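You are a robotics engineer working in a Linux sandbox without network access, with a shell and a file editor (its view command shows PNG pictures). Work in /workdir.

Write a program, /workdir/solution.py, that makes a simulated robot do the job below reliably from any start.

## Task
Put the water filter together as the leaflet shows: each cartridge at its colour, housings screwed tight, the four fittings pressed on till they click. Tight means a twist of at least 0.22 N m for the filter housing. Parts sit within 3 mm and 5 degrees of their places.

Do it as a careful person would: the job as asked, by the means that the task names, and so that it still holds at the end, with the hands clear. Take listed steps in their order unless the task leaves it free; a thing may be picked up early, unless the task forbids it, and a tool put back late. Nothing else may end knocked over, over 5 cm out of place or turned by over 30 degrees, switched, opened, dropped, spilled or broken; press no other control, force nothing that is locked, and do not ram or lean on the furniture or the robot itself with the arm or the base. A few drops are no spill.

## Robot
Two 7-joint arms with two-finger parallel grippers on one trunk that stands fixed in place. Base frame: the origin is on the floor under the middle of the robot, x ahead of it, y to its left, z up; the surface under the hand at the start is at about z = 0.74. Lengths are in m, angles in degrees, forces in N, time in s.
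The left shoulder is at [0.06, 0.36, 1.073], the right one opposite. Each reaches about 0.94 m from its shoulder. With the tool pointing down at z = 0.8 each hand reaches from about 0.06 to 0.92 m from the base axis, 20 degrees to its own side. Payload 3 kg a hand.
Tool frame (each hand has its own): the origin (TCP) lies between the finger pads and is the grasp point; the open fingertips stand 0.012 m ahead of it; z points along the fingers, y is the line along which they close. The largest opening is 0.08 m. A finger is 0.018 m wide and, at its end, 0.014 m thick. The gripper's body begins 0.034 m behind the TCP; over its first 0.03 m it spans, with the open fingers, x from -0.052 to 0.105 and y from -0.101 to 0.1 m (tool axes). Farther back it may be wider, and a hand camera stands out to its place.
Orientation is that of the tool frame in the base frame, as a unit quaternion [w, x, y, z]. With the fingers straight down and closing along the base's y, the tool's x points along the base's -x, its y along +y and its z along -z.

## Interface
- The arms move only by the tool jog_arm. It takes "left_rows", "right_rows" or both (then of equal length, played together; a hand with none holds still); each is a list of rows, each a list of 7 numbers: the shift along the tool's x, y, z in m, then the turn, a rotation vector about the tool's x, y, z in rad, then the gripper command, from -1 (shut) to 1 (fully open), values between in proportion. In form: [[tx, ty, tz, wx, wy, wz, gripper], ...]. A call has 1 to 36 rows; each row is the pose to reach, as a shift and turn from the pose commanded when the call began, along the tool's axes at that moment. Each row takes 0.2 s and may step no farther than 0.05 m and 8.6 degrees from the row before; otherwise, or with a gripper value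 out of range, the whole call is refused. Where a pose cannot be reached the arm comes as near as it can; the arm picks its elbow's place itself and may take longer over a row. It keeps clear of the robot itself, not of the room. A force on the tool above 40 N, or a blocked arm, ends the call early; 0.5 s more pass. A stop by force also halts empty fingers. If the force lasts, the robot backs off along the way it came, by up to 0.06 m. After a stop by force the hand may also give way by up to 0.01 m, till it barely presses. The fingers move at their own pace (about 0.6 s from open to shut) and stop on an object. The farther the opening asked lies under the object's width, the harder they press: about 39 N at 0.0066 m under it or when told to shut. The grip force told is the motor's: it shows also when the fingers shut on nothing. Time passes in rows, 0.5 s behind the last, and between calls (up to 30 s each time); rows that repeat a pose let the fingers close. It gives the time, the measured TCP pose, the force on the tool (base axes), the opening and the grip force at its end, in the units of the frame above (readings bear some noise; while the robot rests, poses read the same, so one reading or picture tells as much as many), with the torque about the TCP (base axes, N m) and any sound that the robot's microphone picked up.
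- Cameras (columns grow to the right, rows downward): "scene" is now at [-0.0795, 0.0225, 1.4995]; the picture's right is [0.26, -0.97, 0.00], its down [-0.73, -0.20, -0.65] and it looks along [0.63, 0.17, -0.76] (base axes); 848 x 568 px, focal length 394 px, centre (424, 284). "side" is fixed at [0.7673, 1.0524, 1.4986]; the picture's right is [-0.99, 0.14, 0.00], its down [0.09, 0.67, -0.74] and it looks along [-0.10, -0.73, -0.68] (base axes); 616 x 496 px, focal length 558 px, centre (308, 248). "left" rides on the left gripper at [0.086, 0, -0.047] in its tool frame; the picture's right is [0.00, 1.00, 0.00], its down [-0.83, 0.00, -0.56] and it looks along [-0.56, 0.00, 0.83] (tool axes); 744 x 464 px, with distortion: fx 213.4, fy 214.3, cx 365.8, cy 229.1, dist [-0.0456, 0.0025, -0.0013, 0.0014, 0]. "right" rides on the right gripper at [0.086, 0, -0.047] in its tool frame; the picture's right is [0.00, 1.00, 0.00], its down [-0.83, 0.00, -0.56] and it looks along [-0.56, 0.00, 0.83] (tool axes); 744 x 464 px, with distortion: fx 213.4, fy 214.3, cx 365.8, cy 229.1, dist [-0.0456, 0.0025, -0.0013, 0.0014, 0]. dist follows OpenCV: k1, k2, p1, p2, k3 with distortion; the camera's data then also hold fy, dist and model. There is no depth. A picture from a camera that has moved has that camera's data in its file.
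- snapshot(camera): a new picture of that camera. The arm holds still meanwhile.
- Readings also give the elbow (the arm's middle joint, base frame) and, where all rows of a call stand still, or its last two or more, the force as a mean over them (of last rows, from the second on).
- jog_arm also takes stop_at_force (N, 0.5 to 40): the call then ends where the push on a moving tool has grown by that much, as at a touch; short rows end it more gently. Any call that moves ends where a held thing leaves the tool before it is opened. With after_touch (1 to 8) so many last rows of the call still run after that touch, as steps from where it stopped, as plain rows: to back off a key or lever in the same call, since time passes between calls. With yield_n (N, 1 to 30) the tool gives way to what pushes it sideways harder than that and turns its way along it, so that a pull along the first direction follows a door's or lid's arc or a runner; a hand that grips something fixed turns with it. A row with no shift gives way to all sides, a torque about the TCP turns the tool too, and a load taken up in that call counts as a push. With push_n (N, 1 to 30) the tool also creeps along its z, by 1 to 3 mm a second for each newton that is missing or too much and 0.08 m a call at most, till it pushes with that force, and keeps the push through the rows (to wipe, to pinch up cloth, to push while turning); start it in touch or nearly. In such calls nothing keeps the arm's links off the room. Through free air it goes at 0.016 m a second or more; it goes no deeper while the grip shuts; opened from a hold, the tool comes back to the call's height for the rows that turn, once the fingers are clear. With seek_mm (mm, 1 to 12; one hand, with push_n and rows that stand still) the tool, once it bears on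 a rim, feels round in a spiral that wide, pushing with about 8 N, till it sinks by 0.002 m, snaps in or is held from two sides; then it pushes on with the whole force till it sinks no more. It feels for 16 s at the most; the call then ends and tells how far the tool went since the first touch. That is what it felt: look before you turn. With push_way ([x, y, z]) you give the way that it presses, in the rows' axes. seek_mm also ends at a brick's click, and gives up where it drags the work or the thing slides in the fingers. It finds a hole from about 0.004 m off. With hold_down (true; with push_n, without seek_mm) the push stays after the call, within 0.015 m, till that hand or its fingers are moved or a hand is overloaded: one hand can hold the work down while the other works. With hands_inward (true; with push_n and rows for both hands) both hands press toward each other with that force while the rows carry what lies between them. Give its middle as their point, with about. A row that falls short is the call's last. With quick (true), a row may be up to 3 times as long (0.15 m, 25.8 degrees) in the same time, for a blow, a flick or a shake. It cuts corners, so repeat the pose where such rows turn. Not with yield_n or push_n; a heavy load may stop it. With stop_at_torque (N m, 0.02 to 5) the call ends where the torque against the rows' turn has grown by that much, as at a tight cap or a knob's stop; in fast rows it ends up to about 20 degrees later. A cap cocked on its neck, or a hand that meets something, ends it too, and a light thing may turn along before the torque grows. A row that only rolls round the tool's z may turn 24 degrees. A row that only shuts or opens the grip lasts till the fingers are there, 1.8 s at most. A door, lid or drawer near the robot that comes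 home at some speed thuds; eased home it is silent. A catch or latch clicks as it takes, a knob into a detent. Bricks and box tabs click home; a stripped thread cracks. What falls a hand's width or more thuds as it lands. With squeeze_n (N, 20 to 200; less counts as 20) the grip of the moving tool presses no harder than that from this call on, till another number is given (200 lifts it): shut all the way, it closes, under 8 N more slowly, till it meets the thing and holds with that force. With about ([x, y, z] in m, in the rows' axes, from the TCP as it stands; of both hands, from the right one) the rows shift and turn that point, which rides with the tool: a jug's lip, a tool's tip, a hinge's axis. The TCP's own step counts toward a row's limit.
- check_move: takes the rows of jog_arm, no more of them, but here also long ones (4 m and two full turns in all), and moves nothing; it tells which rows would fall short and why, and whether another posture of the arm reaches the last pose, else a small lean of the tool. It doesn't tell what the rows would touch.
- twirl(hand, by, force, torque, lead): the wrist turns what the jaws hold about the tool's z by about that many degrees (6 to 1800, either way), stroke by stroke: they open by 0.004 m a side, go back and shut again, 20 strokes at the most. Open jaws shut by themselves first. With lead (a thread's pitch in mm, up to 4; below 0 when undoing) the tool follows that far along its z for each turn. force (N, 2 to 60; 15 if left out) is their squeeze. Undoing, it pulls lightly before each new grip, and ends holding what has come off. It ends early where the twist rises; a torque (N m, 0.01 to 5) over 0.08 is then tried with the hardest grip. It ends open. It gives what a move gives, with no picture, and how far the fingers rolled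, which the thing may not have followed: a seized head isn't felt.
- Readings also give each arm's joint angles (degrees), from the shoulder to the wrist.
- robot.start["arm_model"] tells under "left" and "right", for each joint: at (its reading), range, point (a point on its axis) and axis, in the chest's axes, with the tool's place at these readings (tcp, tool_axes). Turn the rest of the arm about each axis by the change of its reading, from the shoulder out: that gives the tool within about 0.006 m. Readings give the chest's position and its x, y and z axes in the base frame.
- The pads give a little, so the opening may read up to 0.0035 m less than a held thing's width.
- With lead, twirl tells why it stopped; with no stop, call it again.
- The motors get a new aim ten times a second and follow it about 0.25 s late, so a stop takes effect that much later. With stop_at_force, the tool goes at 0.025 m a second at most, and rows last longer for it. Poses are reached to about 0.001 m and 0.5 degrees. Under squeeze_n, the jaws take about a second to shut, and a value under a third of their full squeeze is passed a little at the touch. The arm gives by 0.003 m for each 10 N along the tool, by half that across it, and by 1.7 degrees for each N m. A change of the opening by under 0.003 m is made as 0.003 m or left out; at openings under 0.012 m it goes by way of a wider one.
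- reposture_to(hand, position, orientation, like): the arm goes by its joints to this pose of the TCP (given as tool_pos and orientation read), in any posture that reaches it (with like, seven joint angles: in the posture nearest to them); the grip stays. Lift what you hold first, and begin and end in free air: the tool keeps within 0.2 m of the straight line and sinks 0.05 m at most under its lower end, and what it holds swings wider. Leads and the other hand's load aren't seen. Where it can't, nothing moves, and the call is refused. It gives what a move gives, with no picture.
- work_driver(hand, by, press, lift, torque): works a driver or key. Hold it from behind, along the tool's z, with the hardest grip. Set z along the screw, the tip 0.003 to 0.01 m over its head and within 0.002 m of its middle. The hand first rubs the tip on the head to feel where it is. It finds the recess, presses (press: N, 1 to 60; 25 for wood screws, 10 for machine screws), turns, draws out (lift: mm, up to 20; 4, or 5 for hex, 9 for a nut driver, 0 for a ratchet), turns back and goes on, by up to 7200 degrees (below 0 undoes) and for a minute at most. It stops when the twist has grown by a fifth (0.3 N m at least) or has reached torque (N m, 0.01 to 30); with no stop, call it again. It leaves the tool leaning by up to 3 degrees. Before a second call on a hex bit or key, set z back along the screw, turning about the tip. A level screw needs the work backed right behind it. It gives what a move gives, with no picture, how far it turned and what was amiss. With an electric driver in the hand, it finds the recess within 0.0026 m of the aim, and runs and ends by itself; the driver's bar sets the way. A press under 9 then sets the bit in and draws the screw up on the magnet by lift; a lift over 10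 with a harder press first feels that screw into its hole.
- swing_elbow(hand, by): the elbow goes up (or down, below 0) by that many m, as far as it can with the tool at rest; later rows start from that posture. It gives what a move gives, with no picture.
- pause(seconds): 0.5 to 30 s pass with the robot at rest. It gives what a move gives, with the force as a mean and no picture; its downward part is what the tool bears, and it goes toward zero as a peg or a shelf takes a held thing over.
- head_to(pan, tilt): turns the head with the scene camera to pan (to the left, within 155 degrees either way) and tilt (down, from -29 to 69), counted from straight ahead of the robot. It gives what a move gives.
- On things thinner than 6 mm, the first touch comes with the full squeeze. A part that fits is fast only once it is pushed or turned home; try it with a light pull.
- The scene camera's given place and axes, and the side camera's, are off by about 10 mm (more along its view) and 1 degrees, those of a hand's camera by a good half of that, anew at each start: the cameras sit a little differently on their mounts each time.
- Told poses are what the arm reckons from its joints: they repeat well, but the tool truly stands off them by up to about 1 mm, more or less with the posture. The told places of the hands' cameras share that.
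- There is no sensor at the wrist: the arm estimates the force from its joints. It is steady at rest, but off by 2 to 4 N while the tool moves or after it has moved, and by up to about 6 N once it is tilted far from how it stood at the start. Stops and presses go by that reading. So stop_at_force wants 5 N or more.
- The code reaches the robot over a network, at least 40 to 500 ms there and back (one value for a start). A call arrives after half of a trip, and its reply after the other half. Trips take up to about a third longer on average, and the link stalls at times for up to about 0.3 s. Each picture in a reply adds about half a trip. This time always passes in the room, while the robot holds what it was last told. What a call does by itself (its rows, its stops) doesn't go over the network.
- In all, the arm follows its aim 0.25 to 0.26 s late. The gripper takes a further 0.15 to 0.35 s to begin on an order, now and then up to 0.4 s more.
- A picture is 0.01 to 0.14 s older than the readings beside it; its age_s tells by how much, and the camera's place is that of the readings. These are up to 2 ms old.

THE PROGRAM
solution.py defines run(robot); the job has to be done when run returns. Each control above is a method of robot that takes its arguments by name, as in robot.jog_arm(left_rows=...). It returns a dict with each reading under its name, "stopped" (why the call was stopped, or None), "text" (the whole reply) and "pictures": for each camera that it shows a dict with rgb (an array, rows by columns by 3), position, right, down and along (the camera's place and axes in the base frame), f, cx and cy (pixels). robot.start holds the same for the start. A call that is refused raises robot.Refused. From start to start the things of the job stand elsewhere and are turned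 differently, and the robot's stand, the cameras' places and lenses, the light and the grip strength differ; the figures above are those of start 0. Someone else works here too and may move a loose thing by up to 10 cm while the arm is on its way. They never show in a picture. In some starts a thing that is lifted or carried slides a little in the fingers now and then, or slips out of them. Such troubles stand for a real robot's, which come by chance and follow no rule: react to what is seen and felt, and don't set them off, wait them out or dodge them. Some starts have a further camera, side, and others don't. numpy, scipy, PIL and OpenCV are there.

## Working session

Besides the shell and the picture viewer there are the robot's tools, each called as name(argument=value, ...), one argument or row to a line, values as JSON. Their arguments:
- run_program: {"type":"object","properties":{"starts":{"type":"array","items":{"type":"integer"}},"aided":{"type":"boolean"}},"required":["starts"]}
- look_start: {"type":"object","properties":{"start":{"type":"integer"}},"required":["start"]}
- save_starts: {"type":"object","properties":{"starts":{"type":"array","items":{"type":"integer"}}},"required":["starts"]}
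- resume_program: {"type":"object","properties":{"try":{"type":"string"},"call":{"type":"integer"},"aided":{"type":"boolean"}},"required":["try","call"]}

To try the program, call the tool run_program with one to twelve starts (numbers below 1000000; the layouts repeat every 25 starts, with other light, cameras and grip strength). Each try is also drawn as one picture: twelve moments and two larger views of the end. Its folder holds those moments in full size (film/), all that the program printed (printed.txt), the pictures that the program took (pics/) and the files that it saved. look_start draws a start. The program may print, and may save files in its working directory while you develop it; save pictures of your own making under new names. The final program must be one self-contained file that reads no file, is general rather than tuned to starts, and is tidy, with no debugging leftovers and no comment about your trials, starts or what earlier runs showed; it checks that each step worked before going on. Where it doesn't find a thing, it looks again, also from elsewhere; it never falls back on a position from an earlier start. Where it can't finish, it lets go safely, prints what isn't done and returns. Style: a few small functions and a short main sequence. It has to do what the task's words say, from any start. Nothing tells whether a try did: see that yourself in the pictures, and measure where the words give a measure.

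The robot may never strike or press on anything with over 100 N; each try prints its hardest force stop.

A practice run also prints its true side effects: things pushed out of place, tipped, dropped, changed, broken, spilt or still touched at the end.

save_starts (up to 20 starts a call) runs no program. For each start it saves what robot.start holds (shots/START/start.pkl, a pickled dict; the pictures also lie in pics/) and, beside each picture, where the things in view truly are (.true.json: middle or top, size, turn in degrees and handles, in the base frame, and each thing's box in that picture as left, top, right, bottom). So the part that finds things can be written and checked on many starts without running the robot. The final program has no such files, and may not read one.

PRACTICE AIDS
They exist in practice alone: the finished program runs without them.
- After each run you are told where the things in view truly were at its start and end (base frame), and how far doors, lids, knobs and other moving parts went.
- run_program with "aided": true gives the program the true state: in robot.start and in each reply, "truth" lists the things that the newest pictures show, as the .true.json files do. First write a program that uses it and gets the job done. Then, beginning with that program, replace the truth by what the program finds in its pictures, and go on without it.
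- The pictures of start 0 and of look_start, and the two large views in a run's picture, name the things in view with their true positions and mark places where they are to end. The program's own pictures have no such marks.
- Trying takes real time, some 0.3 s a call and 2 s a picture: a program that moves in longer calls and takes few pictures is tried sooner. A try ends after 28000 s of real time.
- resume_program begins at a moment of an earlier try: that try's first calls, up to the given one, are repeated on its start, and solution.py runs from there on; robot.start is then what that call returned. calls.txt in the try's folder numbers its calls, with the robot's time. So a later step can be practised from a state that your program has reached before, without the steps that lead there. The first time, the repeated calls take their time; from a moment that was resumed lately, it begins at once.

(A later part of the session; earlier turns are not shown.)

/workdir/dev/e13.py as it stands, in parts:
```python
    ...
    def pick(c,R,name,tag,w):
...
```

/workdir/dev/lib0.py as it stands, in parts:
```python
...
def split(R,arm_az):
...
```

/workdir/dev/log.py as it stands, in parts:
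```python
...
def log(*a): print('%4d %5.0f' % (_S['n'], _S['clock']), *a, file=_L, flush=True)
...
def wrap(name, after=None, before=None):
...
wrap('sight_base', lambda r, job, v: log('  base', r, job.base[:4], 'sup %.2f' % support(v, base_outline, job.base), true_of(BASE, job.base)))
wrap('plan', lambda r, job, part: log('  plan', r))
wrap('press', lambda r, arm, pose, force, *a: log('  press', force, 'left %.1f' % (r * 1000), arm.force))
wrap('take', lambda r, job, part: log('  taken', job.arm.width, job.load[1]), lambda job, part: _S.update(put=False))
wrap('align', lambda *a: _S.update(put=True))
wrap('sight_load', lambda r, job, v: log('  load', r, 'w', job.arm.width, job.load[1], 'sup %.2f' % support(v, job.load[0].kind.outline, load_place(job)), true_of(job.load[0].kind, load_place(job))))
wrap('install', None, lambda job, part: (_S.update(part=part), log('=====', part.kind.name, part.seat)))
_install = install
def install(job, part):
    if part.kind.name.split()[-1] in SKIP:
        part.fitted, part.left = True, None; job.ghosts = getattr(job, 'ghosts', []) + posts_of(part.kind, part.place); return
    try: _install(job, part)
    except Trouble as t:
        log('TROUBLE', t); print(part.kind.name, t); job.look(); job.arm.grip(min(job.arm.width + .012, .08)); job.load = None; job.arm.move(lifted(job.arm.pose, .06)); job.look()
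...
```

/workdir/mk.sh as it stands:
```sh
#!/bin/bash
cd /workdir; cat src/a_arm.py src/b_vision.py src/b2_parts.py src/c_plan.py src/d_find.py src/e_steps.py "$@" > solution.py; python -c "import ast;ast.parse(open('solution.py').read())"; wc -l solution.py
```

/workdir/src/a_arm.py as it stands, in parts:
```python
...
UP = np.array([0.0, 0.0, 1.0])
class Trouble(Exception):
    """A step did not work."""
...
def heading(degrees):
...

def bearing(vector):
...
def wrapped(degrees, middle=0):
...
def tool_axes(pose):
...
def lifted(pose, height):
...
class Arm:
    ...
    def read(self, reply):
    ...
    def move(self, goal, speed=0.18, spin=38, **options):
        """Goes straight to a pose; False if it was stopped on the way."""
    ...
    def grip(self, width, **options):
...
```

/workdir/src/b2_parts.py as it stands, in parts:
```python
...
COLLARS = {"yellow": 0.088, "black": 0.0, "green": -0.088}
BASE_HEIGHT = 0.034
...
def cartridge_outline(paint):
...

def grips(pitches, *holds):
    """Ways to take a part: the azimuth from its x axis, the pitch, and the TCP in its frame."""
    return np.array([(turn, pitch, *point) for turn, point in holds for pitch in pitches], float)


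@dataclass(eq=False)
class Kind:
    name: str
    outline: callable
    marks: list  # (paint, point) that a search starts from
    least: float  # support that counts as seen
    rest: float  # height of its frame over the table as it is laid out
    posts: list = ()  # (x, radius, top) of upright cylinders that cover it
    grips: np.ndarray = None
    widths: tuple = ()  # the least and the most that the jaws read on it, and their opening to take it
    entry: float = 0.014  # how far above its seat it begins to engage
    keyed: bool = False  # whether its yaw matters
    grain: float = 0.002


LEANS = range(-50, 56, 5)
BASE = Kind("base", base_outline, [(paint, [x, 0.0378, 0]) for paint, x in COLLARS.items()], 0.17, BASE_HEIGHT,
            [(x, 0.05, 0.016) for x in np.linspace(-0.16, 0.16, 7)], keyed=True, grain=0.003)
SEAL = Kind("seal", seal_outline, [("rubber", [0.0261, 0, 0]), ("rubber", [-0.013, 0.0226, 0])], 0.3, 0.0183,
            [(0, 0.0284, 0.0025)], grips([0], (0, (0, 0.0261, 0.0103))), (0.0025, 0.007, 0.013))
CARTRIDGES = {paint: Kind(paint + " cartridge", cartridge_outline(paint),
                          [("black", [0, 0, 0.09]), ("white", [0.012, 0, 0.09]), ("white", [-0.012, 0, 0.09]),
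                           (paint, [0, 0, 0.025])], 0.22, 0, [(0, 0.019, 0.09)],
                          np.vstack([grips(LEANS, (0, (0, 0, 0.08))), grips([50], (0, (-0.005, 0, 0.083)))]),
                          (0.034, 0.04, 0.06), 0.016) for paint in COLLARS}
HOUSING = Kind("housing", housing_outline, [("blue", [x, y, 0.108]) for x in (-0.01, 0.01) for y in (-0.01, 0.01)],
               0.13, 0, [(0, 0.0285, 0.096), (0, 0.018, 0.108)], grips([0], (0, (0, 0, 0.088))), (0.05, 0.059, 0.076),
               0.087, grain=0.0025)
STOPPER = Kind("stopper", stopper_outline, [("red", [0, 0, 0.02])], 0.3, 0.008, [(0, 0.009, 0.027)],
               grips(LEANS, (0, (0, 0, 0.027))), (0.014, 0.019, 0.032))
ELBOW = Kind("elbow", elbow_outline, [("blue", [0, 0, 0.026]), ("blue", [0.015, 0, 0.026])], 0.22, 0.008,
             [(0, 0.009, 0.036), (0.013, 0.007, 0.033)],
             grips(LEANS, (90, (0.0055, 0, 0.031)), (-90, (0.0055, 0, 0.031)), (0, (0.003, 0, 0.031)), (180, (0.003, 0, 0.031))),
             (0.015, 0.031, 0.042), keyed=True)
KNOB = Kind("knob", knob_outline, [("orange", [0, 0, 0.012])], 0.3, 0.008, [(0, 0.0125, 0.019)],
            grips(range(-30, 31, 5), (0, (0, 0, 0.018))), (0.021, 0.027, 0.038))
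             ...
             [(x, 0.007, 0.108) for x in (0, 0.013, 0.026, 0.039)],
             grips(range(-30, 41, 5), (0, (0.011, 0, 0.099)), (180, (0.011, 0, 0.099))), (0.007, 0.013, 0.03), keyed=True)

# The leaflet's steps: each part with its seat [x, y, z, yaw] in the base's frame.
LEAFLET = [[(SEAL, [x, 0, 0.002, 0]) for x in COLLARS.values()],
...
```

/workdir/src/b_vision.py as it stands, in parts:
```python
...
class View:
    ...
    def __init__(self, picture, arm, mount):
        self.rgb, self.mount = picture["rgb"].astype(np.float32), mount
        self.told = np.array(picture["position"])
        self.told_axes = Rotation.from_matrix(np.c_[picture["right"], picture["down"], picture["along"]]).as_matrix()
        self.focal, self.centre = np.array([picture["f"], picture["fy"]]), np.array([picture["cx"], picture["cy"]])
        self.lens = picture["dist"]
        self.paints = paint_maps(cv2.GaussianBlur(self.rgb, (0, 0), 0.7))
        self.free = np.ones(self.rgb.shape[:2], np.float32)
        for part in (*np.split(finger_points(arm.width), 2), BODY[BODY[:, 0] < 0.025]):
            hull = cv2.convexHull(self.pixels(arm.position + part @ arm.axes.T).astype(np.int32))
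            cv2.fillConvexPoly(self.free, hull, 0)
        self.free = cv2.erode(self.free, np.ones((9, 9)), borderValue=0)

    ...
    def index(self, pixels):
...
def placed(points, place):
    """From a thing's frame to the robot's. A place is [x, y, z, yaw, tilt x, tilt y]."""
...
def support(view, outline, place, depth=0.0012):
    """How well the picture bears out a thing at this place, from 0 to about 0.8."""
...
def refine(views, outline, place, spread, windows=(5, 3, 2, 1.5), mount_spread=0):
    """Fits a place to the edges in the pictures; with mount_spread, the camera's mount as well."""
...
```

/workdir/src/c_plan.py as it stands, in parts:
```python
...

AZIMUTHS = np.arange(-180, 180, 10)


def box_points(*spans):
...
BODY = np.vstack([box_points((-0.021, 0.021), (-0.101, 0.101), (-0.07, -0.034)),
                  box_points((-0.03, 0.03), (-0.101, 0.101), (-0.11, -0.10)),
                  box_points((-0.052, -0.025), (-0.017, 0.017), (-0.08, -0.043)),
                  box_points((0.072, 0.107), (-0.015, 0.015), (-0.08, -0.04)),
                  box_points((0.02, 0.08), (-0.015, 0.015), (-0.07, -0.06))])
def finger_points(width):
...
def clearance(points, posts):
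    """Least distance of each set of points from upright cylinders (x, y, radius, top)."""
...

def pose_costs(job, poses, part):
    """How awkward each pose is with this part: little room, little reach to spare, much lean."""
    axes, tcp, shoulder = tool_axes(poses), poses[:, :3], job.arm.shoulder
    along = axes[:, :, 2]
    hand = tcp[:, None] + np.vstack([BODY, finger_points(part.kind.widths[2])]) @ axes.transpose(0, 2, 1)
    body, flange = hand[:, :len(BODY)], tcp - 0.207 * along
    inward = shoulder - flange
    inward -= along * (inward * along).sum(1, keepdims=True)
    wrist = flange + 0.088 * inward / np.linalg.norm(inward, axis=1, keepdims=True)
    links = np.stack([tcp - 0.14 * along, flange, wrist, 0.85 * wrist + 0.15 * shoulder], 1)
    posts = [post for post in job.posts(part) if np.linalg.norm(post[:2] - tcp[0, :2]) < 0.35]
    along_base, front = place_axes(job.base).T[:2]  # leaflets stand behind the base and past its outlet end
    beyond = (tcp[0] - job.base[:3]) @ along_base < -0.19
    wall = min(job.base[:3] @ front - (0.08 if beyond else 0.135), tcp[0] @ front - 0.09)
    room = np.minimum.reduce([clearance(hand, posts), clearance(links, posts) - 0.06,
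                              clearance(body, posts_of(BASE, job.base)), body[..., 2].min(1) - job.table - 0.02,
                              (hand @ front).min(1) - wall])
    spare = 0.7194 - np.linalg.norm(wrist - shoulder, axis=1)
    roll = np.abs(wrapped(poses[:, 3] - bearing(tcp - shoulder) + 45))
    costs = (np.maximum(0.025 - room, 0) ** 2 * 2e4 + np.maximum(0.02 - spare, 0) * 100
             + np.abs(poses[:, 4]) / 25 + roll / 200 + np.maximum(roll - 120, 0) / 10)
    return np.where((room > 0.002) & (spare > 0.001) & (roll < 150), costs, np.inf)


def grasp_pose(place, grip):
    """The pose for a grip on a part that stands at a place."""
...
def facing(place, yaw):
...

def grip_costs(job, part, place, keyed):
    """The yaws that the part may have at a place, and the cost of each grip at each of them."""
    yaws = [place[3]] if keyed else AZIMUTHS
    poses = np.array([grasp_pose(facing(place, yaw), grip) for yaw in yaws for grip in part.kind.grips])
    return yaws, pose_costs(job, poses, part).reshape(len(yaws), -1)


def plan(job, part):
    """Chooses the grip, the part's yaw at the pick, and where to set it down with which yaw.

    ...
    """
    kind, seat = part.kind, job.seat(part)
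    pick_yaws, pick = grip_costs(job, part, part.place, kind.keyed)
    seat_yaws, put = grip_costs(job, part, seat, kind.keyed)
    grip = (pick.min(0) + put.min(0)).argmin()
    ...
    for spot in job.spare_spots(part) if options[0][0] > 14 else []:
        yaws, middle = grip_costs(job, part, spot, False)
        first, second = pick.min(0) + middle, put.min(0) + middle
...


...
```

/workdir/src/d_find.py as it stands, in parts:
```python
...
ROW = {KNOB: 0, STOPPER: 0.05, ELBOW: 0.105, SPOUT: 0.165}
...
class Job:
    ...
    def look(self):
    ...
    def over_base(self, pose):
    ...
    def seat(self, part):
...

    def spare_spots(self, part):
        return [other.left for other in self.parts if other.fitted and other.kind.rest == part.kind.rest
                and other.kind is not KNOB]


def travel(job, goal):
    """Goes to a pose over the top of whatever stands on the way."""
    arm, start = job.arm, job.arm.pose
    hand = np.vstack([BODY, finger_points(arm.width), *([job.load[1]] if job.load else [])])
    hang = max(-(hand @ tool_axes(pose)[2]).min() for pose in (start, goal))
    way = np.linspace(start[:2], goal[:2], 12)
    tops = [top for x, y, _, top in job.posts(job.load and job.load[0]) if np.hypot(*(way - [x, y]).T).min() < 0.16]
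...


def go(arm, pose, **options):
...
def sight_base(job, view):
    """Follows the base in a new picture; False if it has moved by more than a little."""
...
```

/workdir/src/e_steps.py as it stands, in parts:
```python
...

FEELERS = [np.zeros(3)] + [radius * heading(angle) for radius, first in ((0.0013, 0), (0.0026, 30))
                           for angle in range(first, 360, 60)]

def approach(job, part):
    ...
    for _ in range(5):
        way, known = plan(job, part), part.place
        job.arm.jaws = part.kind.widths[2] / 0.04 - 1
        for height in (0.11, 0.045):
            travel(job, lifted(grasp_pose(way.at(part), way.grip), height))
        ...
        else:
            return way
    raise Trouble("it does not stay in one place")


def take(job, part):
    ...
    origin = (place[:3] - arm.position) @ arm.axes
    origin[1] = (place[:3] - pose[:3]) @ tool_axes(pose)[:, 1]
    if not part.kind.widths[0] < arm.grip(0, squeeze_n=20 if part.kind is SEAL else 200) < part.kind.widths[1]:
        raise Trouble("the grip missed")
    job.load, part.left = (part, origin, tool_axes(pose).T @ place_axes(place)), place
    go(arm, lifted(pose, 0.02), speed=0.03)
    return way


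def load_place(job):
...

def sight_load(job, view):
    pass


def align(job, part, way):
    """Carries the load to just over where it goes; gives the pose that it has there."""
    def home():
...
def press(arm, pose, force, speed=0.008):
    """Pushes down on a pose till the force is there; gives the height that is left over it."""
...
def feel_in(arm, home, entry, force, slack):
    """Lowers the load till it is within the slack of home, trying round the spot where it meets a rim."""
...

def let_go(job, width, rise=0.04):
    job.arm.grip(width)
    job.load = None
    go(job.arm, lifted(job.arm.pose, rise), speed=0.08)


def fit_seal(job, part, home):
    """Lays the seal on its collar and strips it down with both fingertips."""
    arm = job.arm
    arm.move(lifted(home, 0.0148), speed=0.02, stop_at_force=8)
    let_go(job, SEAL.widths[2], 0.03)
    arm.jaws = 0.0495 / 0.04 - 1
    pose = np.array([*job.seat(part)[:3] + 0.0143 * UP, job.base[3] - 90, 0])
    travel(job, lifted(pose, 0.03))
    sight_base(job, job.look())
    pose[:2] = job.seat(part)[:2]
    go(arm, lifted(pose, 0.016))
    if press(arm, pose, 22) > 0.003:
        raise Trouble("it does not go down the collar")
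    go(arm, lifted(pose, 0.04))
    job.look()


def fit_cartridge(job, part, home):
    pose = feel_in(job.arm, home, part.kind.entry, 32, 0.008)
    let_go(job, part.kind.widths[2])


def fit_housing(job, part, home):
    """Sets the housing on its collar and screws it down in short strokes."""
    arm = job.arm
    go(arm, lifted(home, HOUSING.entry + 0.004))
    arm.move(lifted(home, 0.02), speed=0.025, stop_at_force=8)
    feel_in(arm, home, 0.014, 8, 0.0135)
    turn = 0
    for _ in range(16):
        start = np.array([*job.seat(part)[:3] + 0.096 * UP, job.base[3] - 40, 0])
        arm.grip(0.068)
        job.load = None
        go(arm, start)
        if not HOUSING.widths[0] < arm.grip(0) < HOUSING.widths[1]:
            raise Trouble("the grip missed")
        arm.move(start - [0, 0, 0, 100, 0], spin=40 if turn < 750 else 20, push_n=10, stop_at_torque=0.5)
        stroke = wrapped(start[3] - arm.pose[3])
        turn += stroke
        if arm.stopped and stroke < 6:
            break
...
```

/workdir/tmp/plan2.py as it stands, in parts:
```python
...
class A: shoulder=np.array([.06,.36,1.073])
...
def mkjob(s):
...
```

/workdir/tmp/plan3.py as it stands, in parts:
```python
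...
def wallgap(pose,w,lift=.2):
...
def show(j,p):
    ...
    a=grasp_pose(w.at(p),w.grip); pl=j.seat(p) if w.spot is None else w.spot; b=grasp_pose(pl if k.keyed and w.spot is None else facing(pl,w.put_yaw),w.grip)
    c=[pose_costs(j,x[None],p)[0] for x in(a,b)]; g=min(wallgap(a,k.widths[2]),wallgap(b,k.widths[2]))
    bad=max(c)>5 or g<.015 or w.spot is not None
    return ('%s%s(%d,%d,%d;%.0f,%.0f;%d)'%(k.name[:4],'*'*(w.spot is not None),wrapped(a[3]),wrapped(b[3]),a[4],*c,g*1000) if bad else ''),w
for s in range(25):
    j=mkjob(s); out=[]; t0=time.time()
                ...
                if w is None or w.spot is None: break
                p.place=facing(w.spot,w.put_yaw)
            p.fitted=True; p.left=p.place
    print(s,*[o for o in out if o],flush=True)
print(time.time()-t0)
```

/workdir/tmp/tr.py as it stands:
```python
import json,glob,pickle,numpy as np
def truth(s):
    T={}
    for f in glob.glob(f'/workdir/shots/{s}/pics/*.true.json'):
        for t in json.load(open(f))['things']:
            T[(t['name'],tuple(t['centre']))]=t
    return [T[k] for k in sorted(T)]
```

```bash
cd /workdir; python - <<'E'
s=open('src/c_plan.py').read()
s=s.replace("def pose_costs(job, poses, part):","def pose_costs(job, poses, part, width):")
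s=s.replace("finger_points(part.kind.widths[2])]) @","finger_points(width)]) @")
s=s.replace("room = np.minimum.reduce([clearance(hand, posts), clearance(links, posts) - 0.06,","room = np.minimum.reduce([clearance(body, posts), clearance(links, posts) - 0.06,\n                              2.5 * clearance(hand[:, len(BODY):], posts) + 0.004,")
s=s.replace("def grip_costs(job, part, place, keyed):","def grip_costs(job, part, place, keyed, width):")
s=s.replace("pose_costs(job, poses, part).reshape","pose_costs(job, poses, part, width).reshape")
s=s.replace("grip_costs(job, part, part.place, kind.keyed)","grip_costs(job, part, part.place, kind.keyed, kind.widths[2])")
s=s.replace("grip_costs(job, part, seat, kind.keyed)","grip_costs(job, part, seat, kind.keyed, kind.widths[1] + 0.002)")
s=s.replace("grip_costs(job, part, spot, False)","grip_costs(job, part, spot, False, kind.widths[2])")
open('src/c_plan.py','w').write(s)
s=open('tmp/plan3.py').read()
s=s.replace("c=[pose_costs(j,x[None],p)[0] for x in(a,b)]; g=min(wallgap(a,k.widths[2]),wallgap(b,k.widths[2]))","c=[pose_costs(j,x[None],p,w_)[0] for x,w_ in((a,k.widths[2]),(b,k.widths[1]+.002))]; g=min(wallgap(a,k.widths[2],.12+.06*(k is HOUSING)),wallgap(b,k.widths[2],k.entry+.07))")
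s=s.replace("max(c)>5","max(c)>6")
open('tmp/plan3.py','w').write(s)
E
python tmp/plan3.py
```

```text
0 stop(-80,10,-20;1,6;49) elbo*(36,80,15;4,1;163) elbo(-100,-139,15;1,12;10) spou NONE
1 elbo*(47,-160,15;3,2;152) elbo(20,-131,20;4,7;50)
2 elbo*(46,20,15;4,2;153) elbo(-160,-139,20;4,9;9)
3 elbo*(50,-150,15;3,1;182) elbo(30,-137,20;2,8;39)
4 blac(10,-40,50;10,4;132) elbo*(43,80,15;3,1;193) elbo(-100,-134,20;2,7;41) spou(-47,-44,30;3,7;111)
5 elbo*(49,90,15;4,1;198) elbo(-90,-139,20;2,9;23)
6 elbo*(55,30,15;4,1;179) elbo(-150,-133,15;2,13;16) knob(-30,-100,-25;1,3;10)
7 elbo NONE
8 elbo*(39,80,5;9,1;166) elbo(-100,-127,20;2,8;51)
9 elbo*(43,80,15;3,1;167) elbo(-100,-133,15;1,13;14) knob(-30,-100,-25;1,3;8) spou(-47,-43,40;3,9;85)
10 elbo*(51,-150,15;3,1;179) elbo(30,-134,20;2,8;39)
11 elbo*(37,80,15;3,1;189) elbo(-100,-131,20;2,7;49)
12 stop(-70,20,-10;1,6;93) elbo*(48,80,5;8,1;177) elbo(-100,-133,20;5,7;55)
13 blac(10,-50,50;10,3;130) elbo NONE
14 blac*(-170,-90,-45;11,4;69) hous(-60,-90,0;0,0;14) elbo*(44,80,15;3,1;186) elbo(-100,-137,15;1,12;22)
15 elbo*(40,80,15;3,1;192) elbo(-100,-136,15;1,12;4)
16 blac*(-170,-150,-50;6,3;83) elbo*(59,100,15;3,2;165) elbo(-80,-135,20;2,9;22)
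17 elbo*(50,90,15;3,1;200) elbo(-90,-139,20;2,8;22)
18 elbo*(56,-150,15;3,2;162) elbo(30,-139,20;2,8;14)
19 elbo*(48,-150,15;3,2;150) elbo(30,-136,20;2,7;37)
20 elbo*(48,-150,15;3,2;150) elbo(30,-139,20;2,8;14)
21 stop(-80,10,-15;1,6;37) elbo*(36,80,15;4,1;165) elbo(-100,-140,15;1,13;-3)
22 elbo*(54,90,15;3,1;183) elbo(-90,-143,15;1,13;2)
23 elbo NONE
24 elbo*(53,90,15;3,1;184) elbo(-90,-137,20;2,9;4)
4.931017160415649
```

```bash
cd /workdir; python - <<'E'
s=open('src/c_plan.py').read()
s=s.replace("along_base < -0.19","along_base < -0.1").replace("(0.08 if beyond else 0.135)","(0.085 if beyond else 0.14)")
open('src/c_plan.py','w').write(s)
s=open('src/b2_parts.py').read()
s=s.replace("grips(range(-30, 41, 5), (0, (0.011","grips(LEANS, (0, (0.011")
open('src/b2_parts.py','w').write(s)
s=open('tmp/plan3.py').read()
s=s.replace("            p.fitted=True; p.left=p.place\n","            p.fitted=True; p.left=p.place\n            if p.kind is STOPPER:\n                q=j.seat(p)[:3]; d=np.array([-.028,0,0]); j.base[3]+=np.degrees(d@heading(j.base[3]+90)/.25); j.base[:3]+=q+d-j.seat(p)[:3]\n")
open('tmp/plan3.py','w').write(s)
E
python tmp/plan3.py
```

```text
0 stop(-80,10,-20;1,6;49) elbo*(36,80,15;4,2;163) elbo(-100,-134,20;3,7;30) spou NONE
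1 elbo*(47,-90,15;3,1;166) elbo(-90,53,-35;3,9;70)
2 elbo*(46,20,15;4,4;153) elbo(-160,-134,20;3,7;31)
3 elbo*(50,-150,15;3,1;182) elbo(30,-132,20;3,7;61)
4 blac(10,-40,50;10,4;132) elbo*(43,80,15;3,1;193) elbo(-100,-129,20;2,7;64) spou(-47,-39,30;3,7;89)
5 elbo*(49,-150,15;4,2;185) elbo(30,-134,20;2,7;45)
6 elbo*(55,-150,15;4,2;157) elbo(30,-128,20;2,7;37)
7 elbo*(44,80,15;3,1;202) elbo(-100,-138,20;2,8;21)
8 elbo*(39,70,5;9,2;166) elbo(-110,-121,20;6,7;75)
9 elbo*(-137,-100,-40;4,3;154) elbo(-100,-128,20;2,8;35) spou(-47,-38,40;3,9;73)
10 elbo*(51,-150,15;3,1;179) elbo(30,-129,20;2,7;62)
11 elbo*(37,70,15;3,3;189) elbo(-110,-126,20;4,7;73)
12 stop(-70,20,-10;1,6;93) elbo*(48,-150,15;3,2;157) elbo(30,-128,20;4,7;78)
13 blac(10,-50,50;10,3;130) elbo*(45,-90,15;3,1;212) elbo(90,-134,20;2,8;32)
14 blac*(-170,-90,-45;11,4;69) hous(-60,-90,0;0,0;14) elbo*(44,80,15;3,2;186) elbo(-100,-132,20;2,7;43)
15 elbo*(40,80,15;3,1;192) elbo(-100,-131,20;2,7;24)
16 blac*(-170,-150,-50;6,3;83) elbo*(59,-140,15;3,3;165) elbo(40,-130,20;2,7;44)
17 elbo*(50,-150,15;3,1;186) elbo(30,-134,20;2,7;44)
18 elbo*(56,-150,15;3,2;162) elbo(30,-134,20;2,7;36)
19 elbo*(48,-150,15;3,2;150) elbo(30,-131,20;2,7;59)
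20 elbo*(48,-150,15;3,2;150) elbo(30,-134,20;2,7;36)
21 stop(-80,10,-15;1,6;37) elbo*(36,70,15;4,1;165) elbo(-110,-135,20;3,8;15)
22 elbo*(54,90,15;3,1;183) elbo(-90,-139,20;2,8;21)
23 elbo*(44,80,15;3,1;204) elbo(-100,-133,20;2,9;23)
24 elbo*(53,-150,15;3,1;171) elbo(30,-132,20;2,7;27)
4.703932523727417
```

```bash
cd /workdir; cat src/c_plan.py | sed -n 30,120p; cat > tmp/plan4.py <<'E'
exec(open('/workdir/tmp/plan2.py').read().split("if __name__")[0])
np.set_printoptions(precision=0,linewidth=200)
for s in (0,4,9):
    j=mkjob(s)
    for p in j.parts[:12]: p.fitted=True; p.left=p.place
    e=j.parts[12]; print(s,'%.3f'%np.linalg.norm((e.place[:3]-A.shoulder)[:2]),round(e.place[3]),round(bearing(e.place[:3]-A.shoulder)))
    print(grip_costs(j,e,e.place,True,.03)[1].reshape(2,-1)); print(grip_costs(j,e,j.seat(e),True,.015)[1].reshape(2,-1))
E
python tmp/plan4.py
```

```text
        out, over = np.hypot(points[..., 0] - x, points[..., 1] - y) - radius, points[..., 2] - top
        distance = np.where((out > 0) & (over > 0), np.hypot(out, over), np.maximum(out, over))
        least = np.minimum(least, distance.min(-1))
    return least


def posts_of(kind, place):
    return [(*placed(np.array([x, 0, 0]), place)[:2], radius, place[2] + top) for x, radius, top in kind.posts]


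def pose_costs(job, poses, part, width):
    """How awkward each pose is with this part: little room, little reach to spare, much lean."""
    axes, tcp, shoulder = tool_axes(poses), poses[:, :3], job.arm.shoulder
    along = axes[:, :, 2]
    hand = tcp[:, None] + np.vstack([BODY, finger_points(width)]) @ axes.transpose(0, 2, 1)
    body, flange = hand[:, :len(BODY)], tcp - 0.207 * along
    inward = shoulder - flange
    inward -= along * (inward * along).sum(1, keepdims=True)
    wrist = flange + 0.088 * inward / np.linalg.norm(inward, axis=1, keepdims=True)
    links = np.stack([tcp - 0.14 * along, flange, wrist, 0.85 * wrist + 0.15 * shoulder], 1)
    posts = [post for post in job.posts(part) if np.linalg.norm(post[:2] - tcp[0, :2]) < 0.35]
    along_base, front = place_axes(job.base).T[:2]  # leaflets stand behind the base and past its outlet end
    beyond = (tcp[0] - job.base[:3]) @ along_base < -0.1
    wall = min(job.base[:3] @ front - (0.085 if beyond else 0.14), tcp[0] @ front - 0.09)
    room = np.minimum.reduce([clearance(body, posts), clearance(links, posts) - 0.06,
                              2.5 * clearance(hand[:, len(BODY):], posts) + 0.004,
                              clearance(body, posts_of(BASE, job.base)), body[..., 2].min(1) - job.table - 0.02,
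                              (hand @ front).min(1) - wall])
    spare = 0.7194 - np.linalg.norm(wrist - shoulder, axis=1)
    roll = np.abs(wrapped(poses[:, 3] - bearing(tcp - shoulder) + 45))
    costs = (np.maximum(0.025 - room, 0) ** 2 * 2e4 + np.maximum(0.02 - spare, 0) * 100
             + np.abs(poses[:, 4]) / 25 + roll / 200 + np.maximum(roll - 120, 0) / 10)
    return np.where((room > 0.002) & (spare > 0.001) & (roll < 150), costs, np.inf)


def grasp_pose(place, grip):
    """The pose for a grip on a part that stands at a place."""
    return np.array([*placed(grip[2:], place), place[3] + grip[0], grip[1]])


def facing(place, yaw):
    return np.array([*place[:3], yaw, *place[4:]])


def grip_costs(job, part, place, keyed, width):
    """The yaws that the part may have at a place, and the cost of each grip at each of them."""
    yaws = [place[3]] if keyed else AZIMUTHS
    poses = np.array([grasp_pose(facing(place, yaw), grip) for yaw in yaws for grip in part.kind.grips])
    return yaws, pose_costs(job, poses, part, width).reshape(len(yaws), -1)


def plan(job, part):
    """Chooses the grip, the part's yaw at the pick, and where to set it down with which yaw.

    That is its seat, or else a spot that another part has left, where it can be gripped anew.
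    """
    kind, seat = part.kind, job.seat(part)
    pick_yaws, pick = grip_costs(job, part, part.place, kind.keyed, kind.widths[2])
    seat_yaws, put = grip_costs(job, part, seat, kind.keyed, kind.widths[1] + 0.002)
    grip = (pick.min(0) + put.min(0)).argmin()
    options = [(pick.min(0)[grip] + put.min(0)[grip], grip, None, seat_yaws[put[:, grip].argmin()])]
    for spot in job.spare_spots(part) if options[0][0] > 14 else []:
        yaws, middle = grip_costs(job, part, spot, False, kind.widths[2])
        first, second = pick.min(0) + middle, put.min(0) + middle
        best = (first.min(1) + second.min(1)).argmin()
        options.append((first[best].min() + second[best].min() + 2, first[best].argmin(), spot, yaws[best]))
    cost, grip, spot, yaw = min(options, key=lambda option: option[0])
    if not np.isfinite(cost):
        raise Trouble("the hand finds no room")
    return Plan(kind.grips[grip], pick_yaws[pick[:, grip].argmin()], spot, yaw)


@dataclass
class Plan:
    grip: np.ndarray
    pick_yaw: float
    spot: np.ndarray  # None for the seat
    put_yaw: float

    def at(self, part):
        return part.place if part.kind.keyed else facing(part.place, self.pick_yaw)
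0 0.853 126 19
[[inf inf inf inf inf inf inf inf inf inf inf inf inf inf inf inf inf inf inf inf inf inf]
 [inf inf inf inf inf inf inf inf inf inf inf inf inf inf inf inf inf inf inf inf inf inf]]
[[inf inf inf inf inf inf inf inf inf inf inf inf inf inf inf inf inf inf inf inf inf inf]
 [inf inf inf inf  9.  6.  3.  1.  1.  1.  0.  1.  2.  3.  4.  6.  7.  7.  9. 10. 11. inf]]
4 0.837 133 21
[[inf inf inf inf inf inf inf inf inf inf inf inf inf inf inf inf inf inf inf inf inf inf]
 [inf inf inf inf inf inf inf inf inf inf inf inf inf inf inf inf  3.  3.  3.  3.  3.  3.]]
[[inf inf inf inf inf inf inf inf inf inf inf inf inf inf inf inf inf inf inf inf inf inf]
 [inf inf inf inf  9.  6.  3.  1.  1.  1.  0.  1.  2.  3.  4.  6.  7.  7.  9. 10. 11. inf]]
9 0.846 133 20
[[inf inf inf inf inf inf inf inf inf inf inf inf inf inf inf inf inf inf inf inf inf inf]
 [inf inf inf inf inf inf inf inf inf inf inf inf inf inf inf inf inf inf  3.  4.  4.  4.]]
[[inf inf inf inf inf inf inf inf inf inf inf inf inf inf inf inf inf inf inf inf inf inf]
 [inf inf inf inf  9.  6.  3.  1.  1.  1.  0.  1.  2.  3.  4.  6.  7.  7.  9. 10. 11. inf]]
```

```bash
cd /workdir; python - <<'E'
s=open('src/b2_parts.py').read()
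a=s.index('def grips'); b=s.index("# The leaflet's steps")
s=s[:a]+'''def grips(pitches, *holds):
    """Ways to take a part: azimuth from its x axis, pitch, the TCP in its frame, its width there."""
    return np.array([(turn, pitch, *point, width) for turn, point, width in holds for pitch in pitches], float)


@dataclass(eq=False)
class Kind:
    name: str
    outline: callable
    marks: list  # (paint, point) that a search starts from
    least: float  # support that counts as seen
    rest: float  # height of its frame over the table as it is laid out
    posts: list  # (x, radius, top) of upright cylinders that cover it
    grips: np.ndarray = None
    play: float = 0.014  # how much wider than the part the jaws open to take it
    entry: float = 0.014  # how far above its seat it begins to engage
    keyed: bool = False  # whether its yaw matters
    grain: float = 0.002


LEANS = range(-50, 56, 5)
BASE = Kind("base", base_outline, [(paint, [x, 0.0378, 0]) for paint, x in COLLARS.items()], 0.17, BASE_HEIGHT,
            [(x, 0.05, 0.016) for x in np.linspace(-0.16, 0.16, 7)], keyed=True, grain=0.003)
SEAL = Kind("seal", seal_outline, [("rubber", [0.0261, 0, 0]), ("rubber", [-0.013, 0.0226, 0])], 0.3, 0.0183,
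            [(0, 0.0284, 0.0025)], grips([0], (0, (0, 0.0261, 0.0103), 0.0046)), 0.0085)
CARTRIDGES = {paint: Kind(paint + " cartridge", cartridge_outline(paint),
                          [("black", [0, 0, 0.09]), ("white", [0.012, 0, 0.09]), ("white", [-0.012, 0, 0.09]),
                           (paint, [0, 0, 0.025])], 0.22, 0, [(0, 0.019, 0.09)],
                          np.vstack([grips(LEANS, (0, (0, 0, 0.08), 0.0376)), grips([50], (0, (-0.005, 0, 0.083), 0.0376))]),
                          0.02, 0.016) for paint in COLLARS}
HOUSING = Kind("housing", housing_outline, [("blue", [x, y, 0.108]) for x in (-0.01, 0.01) for y in (-0.01, 0.01)],
               0.13, 0, [(0, 0.0285, 0.096), (0, 0.018, 0.108)], grips([0], (0, (0, 0, 0.088), 0.0543)), 0.02, 0.087,
               grain=0.0025)
STOPPER = Kind("stopper", stopper_outline, [("red", [0, 0, 0.02])], 0.3, 0.008, [(0, 0.009, 0.027)],
               grips(LEANS, (0, (0, 0, 0.027), 0.0165)))
ELBOW = Kind("elbow", elbow_outline, [("blue", [0, 0, 0.026]), ("blue", [0.015, 0, 0.026])], 0.22, 0.008,
             [(0, 0.009, 0.036), (0.013, 0.007, 0.033)],
             grips(LEANS, *[(turn, (0.0055, 0, 0.031), 0.0281) for turn in (90, -90)],
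                   *[(turn, (0.002, 0, 0.031), 0.0175) for turn in (0, 180)]), keyed=True)
KNOB = Kind("knob", knob_outline, [("orange", [0, 0, 0.012])], 0.3, 0.008, [(0, 0.0125, 0.019)],
            grips(range(-30, 31, 5), (0, (0, 0, 0.018), 0.024)))
SPOUT = Kind("spout", spout_outline, [("steel", [0.021, 0, 0.102])], 0.08, 0.008,
             [(x, 0.007, 0.108) for x in (0, 0.013, 0.026, 0.039)],
             grips(LEANS, *[(turn, (0.014, 0, 0.098), 0.0101) for turn in (0, 180)],
                   *[(turn, (0.0184, 0, 0.088), 0.047) for turn in (90, -90)]), 0.022, keyed=True)

'''+s[b:]
open('src/b2_parts.py','w').write(s)

s=open('src/c_plan.py').read()
s=s.replace("placed(grip[2:], place)","placed(grip[2:5], place * [1, 1, 1, 1, 0, 0])")
a=s.index('def grip_costs'); b=s.index('def plan(')
s=s[:a]+'''def grip_costs(job, part, place, keyed, play):
    """The yaws that the part may have at a place, and the cost of each grip at each of them."""
    yaws, grips = [place[3]] if keyed else AZIMUTHS, part.kind.grips
    poses = np.array([[grasp_pose(facing(place, yaw), grip) for grip in grips] for yaw in yaws])
    costs = np.zeros(poses.shape[:2])
    for width in set(grips[:, 5]):
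        same = grips[:, 5] == width
        costs[:, same] = pose_costs(job, poses[:, same].reshape(-1, 5), part, width + play).reshape(len(yaws), -1)
    return yaws, costs


'''+s[b:]
s=s.replace("kind.widths[2]","kind.play").replace("kind.widths[1] + 0.002","RELEASE")
s=s.replace("AZIMUTHS = np.arange(-180, 180, 10)\n","AZIMUTHS = np.arange(-180, 180, 10)\nRELEASE = 0.005  # how much the jaws open to let a part go\n")
s=s.replace('''    grip = (pick.min(0) + put.min(0)).argmin()
''','''    grip = (pick.min(0) + put.min(0)).argmin()
''')
open('src/c_plan.py','w').write(s)

s=open('src/b_vision.py').read()
s=s.replace("for part in (*np.split(finger_points(arm.width), 2), BODY[BODY[:, 0] < 0.025]):","for part in (*np.split(finger_points(arm.width) - 0.003 * UP, 2), BODY[BODY[:, 0] < 0.025]):").replace("np.ones((9, 9))","np.ones((5, 5))")
open('src/b_vision.py','w').write(s)

s=open('src/d_find.py').read()
a=s.index('    def spare_spots'); b=s.index('def travel')
s=s[:a]+'''    def spare_spots(self, part):
        """Where a part can be set down: a fitting in the stopper's holder, others where the like of them stood."""
        if part.kind in (ELBOW, SPOUT):
            if part.left is None:
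                self.holder = part.place * [1, 1, 1, 0, 0, 0]
                self.holder[:3] -= (ROW[part.kind] - ROW[STOPPER]) * heading(part.place[3] - 90)
            return [self.holder]
        return [other.left for other in self.parts if other.fitted and other.kind.rest == part.kind.rest == 0]


'''+s[b:]
open('src/d_find.py','w').write(s)

s=open('src/e_steps.py').read()
s=s.replace('''FEELERS = [np.zeros(3)] + [radius * heading(angle) for radius, first in ((0.0013, 0), (0.0026, 30))
                           for angle in range(first, 360, 60)]''','''FEELERS = sorted((0.0011 * (i * heading(0) + j * heading(60)) for i in range(-3, 4) for j in range(-3, 4)),
                 key=lambda offset: (round(np.linalg.norm(offset), 5), bearing(offset)))[:31]''')
s=s.replace('''        way, known = plan(job, part), part.place
        job.arm.jaws = part.kind.widths[2] / 0.04 - 1
''','''        way, known = plan(job, part), part.place
        job.arm.jaws = (way.grip[5] + part.kind.play) / 0.04 - 1
''')
s=s.replace('''        else:
            return way
    raise Trouble("it does not stay''','''        else:
            if way.spot is not None and part.kind.keyed:
                way.spot = job.spare_spots(part)[0]
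            return way
    raise Trouble("it does not stay''')
s=s.replace('''    origin[1] = (place[:3] - pose[:3]) @ tool_axes(pose)[:, 1]
    if not part.kind.widths[0] < arm.grip(0, squeeze_n=20 if part.kind is SEAL else 200) < part.kind.widths[1]:
        raise Trouble("the grip missed")
''','''    origin[1] = (place[:3] - pose[:3]) @ tool_axes(pose)[:, 1]
    if abs(arm.grip(0, squeeze_n=20 if part.kind is SEAL else 200) - way.grip[5]) > 0.003:
        raise Trouble("the grip missed")
    side = tool_axes(pose)[:2, 1]
    place = np.r_[place[:4], side * (side @ place[4:])]  # the jaws straighten it between them
''')
s=s.replace('''def sight_load(job, view):
    pass
''','''def sight_load(job, view):
    """Measures how the load sits in the jaws."""
    part, guess = job.load[0], load_place(job)
    place = refine([view], part.kind.outline, guess, [0.004, 0.004, 0.004, 0, 4, 4], (10, 6, 4, 2, 1.5, 1.5))
    return ((place - guess)[:3] @ job.arm.axes * 1000).round(1), (place - guess)[4:].round(1), round(float(support(view, part.kind.outline, place)), 2)
''')
s=s.replace('''def let_go(job, width, rise=0.04):
    job.arm.grip(width)
''','''def let_go(job, rise=0.04, play=RELEASE):
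    job.arm.grip(job.arm.width + play)
''')
a=s.index('def fit_seal'); b=s.index('def install')
s=s[:a]+'''def fit_seal(job, part, home):
    """Lays the seal on its collar, centres it between the fingers and strips it down with their tips."""
    arm = job.arm
    arm.move(lifted(home, 0.0148), speed=0.02, stop_at_force=8)
    let_go(job, 0.03, SEAL.play)
    arm.jaws = 0.066 / 0.04 - 1
    travel(job, job.over_base([*part.seat[:2], 0.046, -90, 0]))
    sight_base(job, job.look())
    for count, azimuth in enumerate((-90, -135, -45, -90)):
        pose = job.over_base([*part.seat[:2], 0.0163, azimuth, 0])
        go(arm, lifted(pose, 0.018))
        if count:
            arm.grip(0.066)
            arm.move(lifted(pose, 0.008), speed=0.02, stop_at_force=8)
            arm.grip(0.056)
            arm.grip(0.062)
            go(arm, lifted(pose, 0.018))
        arm.grip(0.0495)
        left = press(arm, pose, 22, 0.012)
        go(arm, lifted(pose, 0.03))
        if left < 0.002:
            return
    raise Trouble("it does not go down the collar")


def fit_cartridge(job, part, home):
    feel_in(job.arm, home, part.kind.entry, 32, 0.008)
    let_go(job, play=0.01)


def fit_housing(job, part, home):
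    """Sets the housing on its collar and screws it down in short strokes."""
    arm = job.arm
    arm.move(lifted(home, 0.02), speed=0.025, stop_at_force=8)
    feel_in(arm, home, 0.014, 8, 0.0135)
    turn = 0
    for _ in range(16):
        start = job.over_base([*part.seat[:2], 0.096, -32, 0])
        arm.grip(0.068)
        job.load = None
        go(arm, start, spin=110, quick=True)
        if abs(arm.grip(0) - HOUSING.grips[0, 5]) > 0.003:
            raise Trouble("the grip missed")
        arm.move(arm.pose - [0, 0, 0, 116, 0], spin=100 if turn < 680 else 25, push_n=10, stop_at_torque=0.5)
        stroke = wrapped(start[3] - arm.pose[3])
        turn += stroke
        if arm.stopped and stroke < 6:
            break
    else:
        raise Trouble("it does not come tight")
    let_go(job, play=0.012)
    return turn


def fit_fitting(job, part, home):
    arm = job.arm
    pose = feel_in(arm, home, part.kind.entry, 8, 0.006)
    outward = np.r_[heading(bearing(pose[:3] - arm.shoulder)), 0, 0]
    for slant in (0.0015, 0, 0.003, -0.0015, 0.0015, 0):
        press(arm, pose + slant * outward, 33)
        if "snap" in arm.heard:
            break
    else:
        raise Trouble("it does not click")
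    if part.kind is STOPPER:  # draws the inlet end nearer, which makes room to fit the elbow
        go(arm, arm.pose - 0.028 * outward, speed=0.02)
        go(arm, arm.pose + 0.001 * outward)
    let_go(job)


'''+s[b:]
s=s.replace("        let_go(job, part.kind.widths[2])\n","        let_go(job)\n")
open('src/e_steps.py','w').write(s)

s=open('dev/log.py').read()
s=s.replace("wrap('align',","wrap('fit_housing', lambda r, *a: log('  turned', r))\nwrap('align',")
s=s.replace("log('  plan', r))","log('  plan', r.grip, round(r.pick_yaw), r.spot, round(r.put_yaw)))")
s=s.replace("log('  load', r, 'w', job.arm.width, job.load[1], 'sup","log('  load', *r, 'w', job.arm.width, 'sup")
open('dev/log.py','w').write(s)
s=open('tmp/plan3.py').read()
s=s.replace("k.widths[2]","w.grip[5]+k.play").replace("k.widths[1]+.002","w.grip[5]+.005").replace("p.place=facing(w.spot,w.put_yaw)","p.left=p.place; p.place=facing(w.spot,w.put_yaw)").replace("for s in range(25):","for s in (list(map(int,sys.argv[1:])) or range(25)):")
open('tmp/plan3.py','w').write(s)
E
python tmp/plan3.py 0 4 9 1 7; ./mk.sh dev/log.py
```

```text
0 stop(-80,10,-20;1,6;49) elbo*(36,70,15;4,1;163) elbo(-110,-134,20;4,7;30) spou*(36,20,20;1,1;199)
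4 blac(10,-40,50;10,4;132) elbo*(43,80,15;3,1;193) elbo(-100,-129,20;2,7;64)
9 elbo*(-137,-100,-40;4,3;153) elbo(-100,-128,20;2,8;35) spou(-47,-38,40;3,8;78)
1 elbo*(47,-90,15;3,1;166) elbo(-90,53,-35;3,9;70)
7 elbo*(44,80,15;3,1;202) elbo(-100,-138,20;2,8;21)
4.559159755706787
1020 solution.py
```

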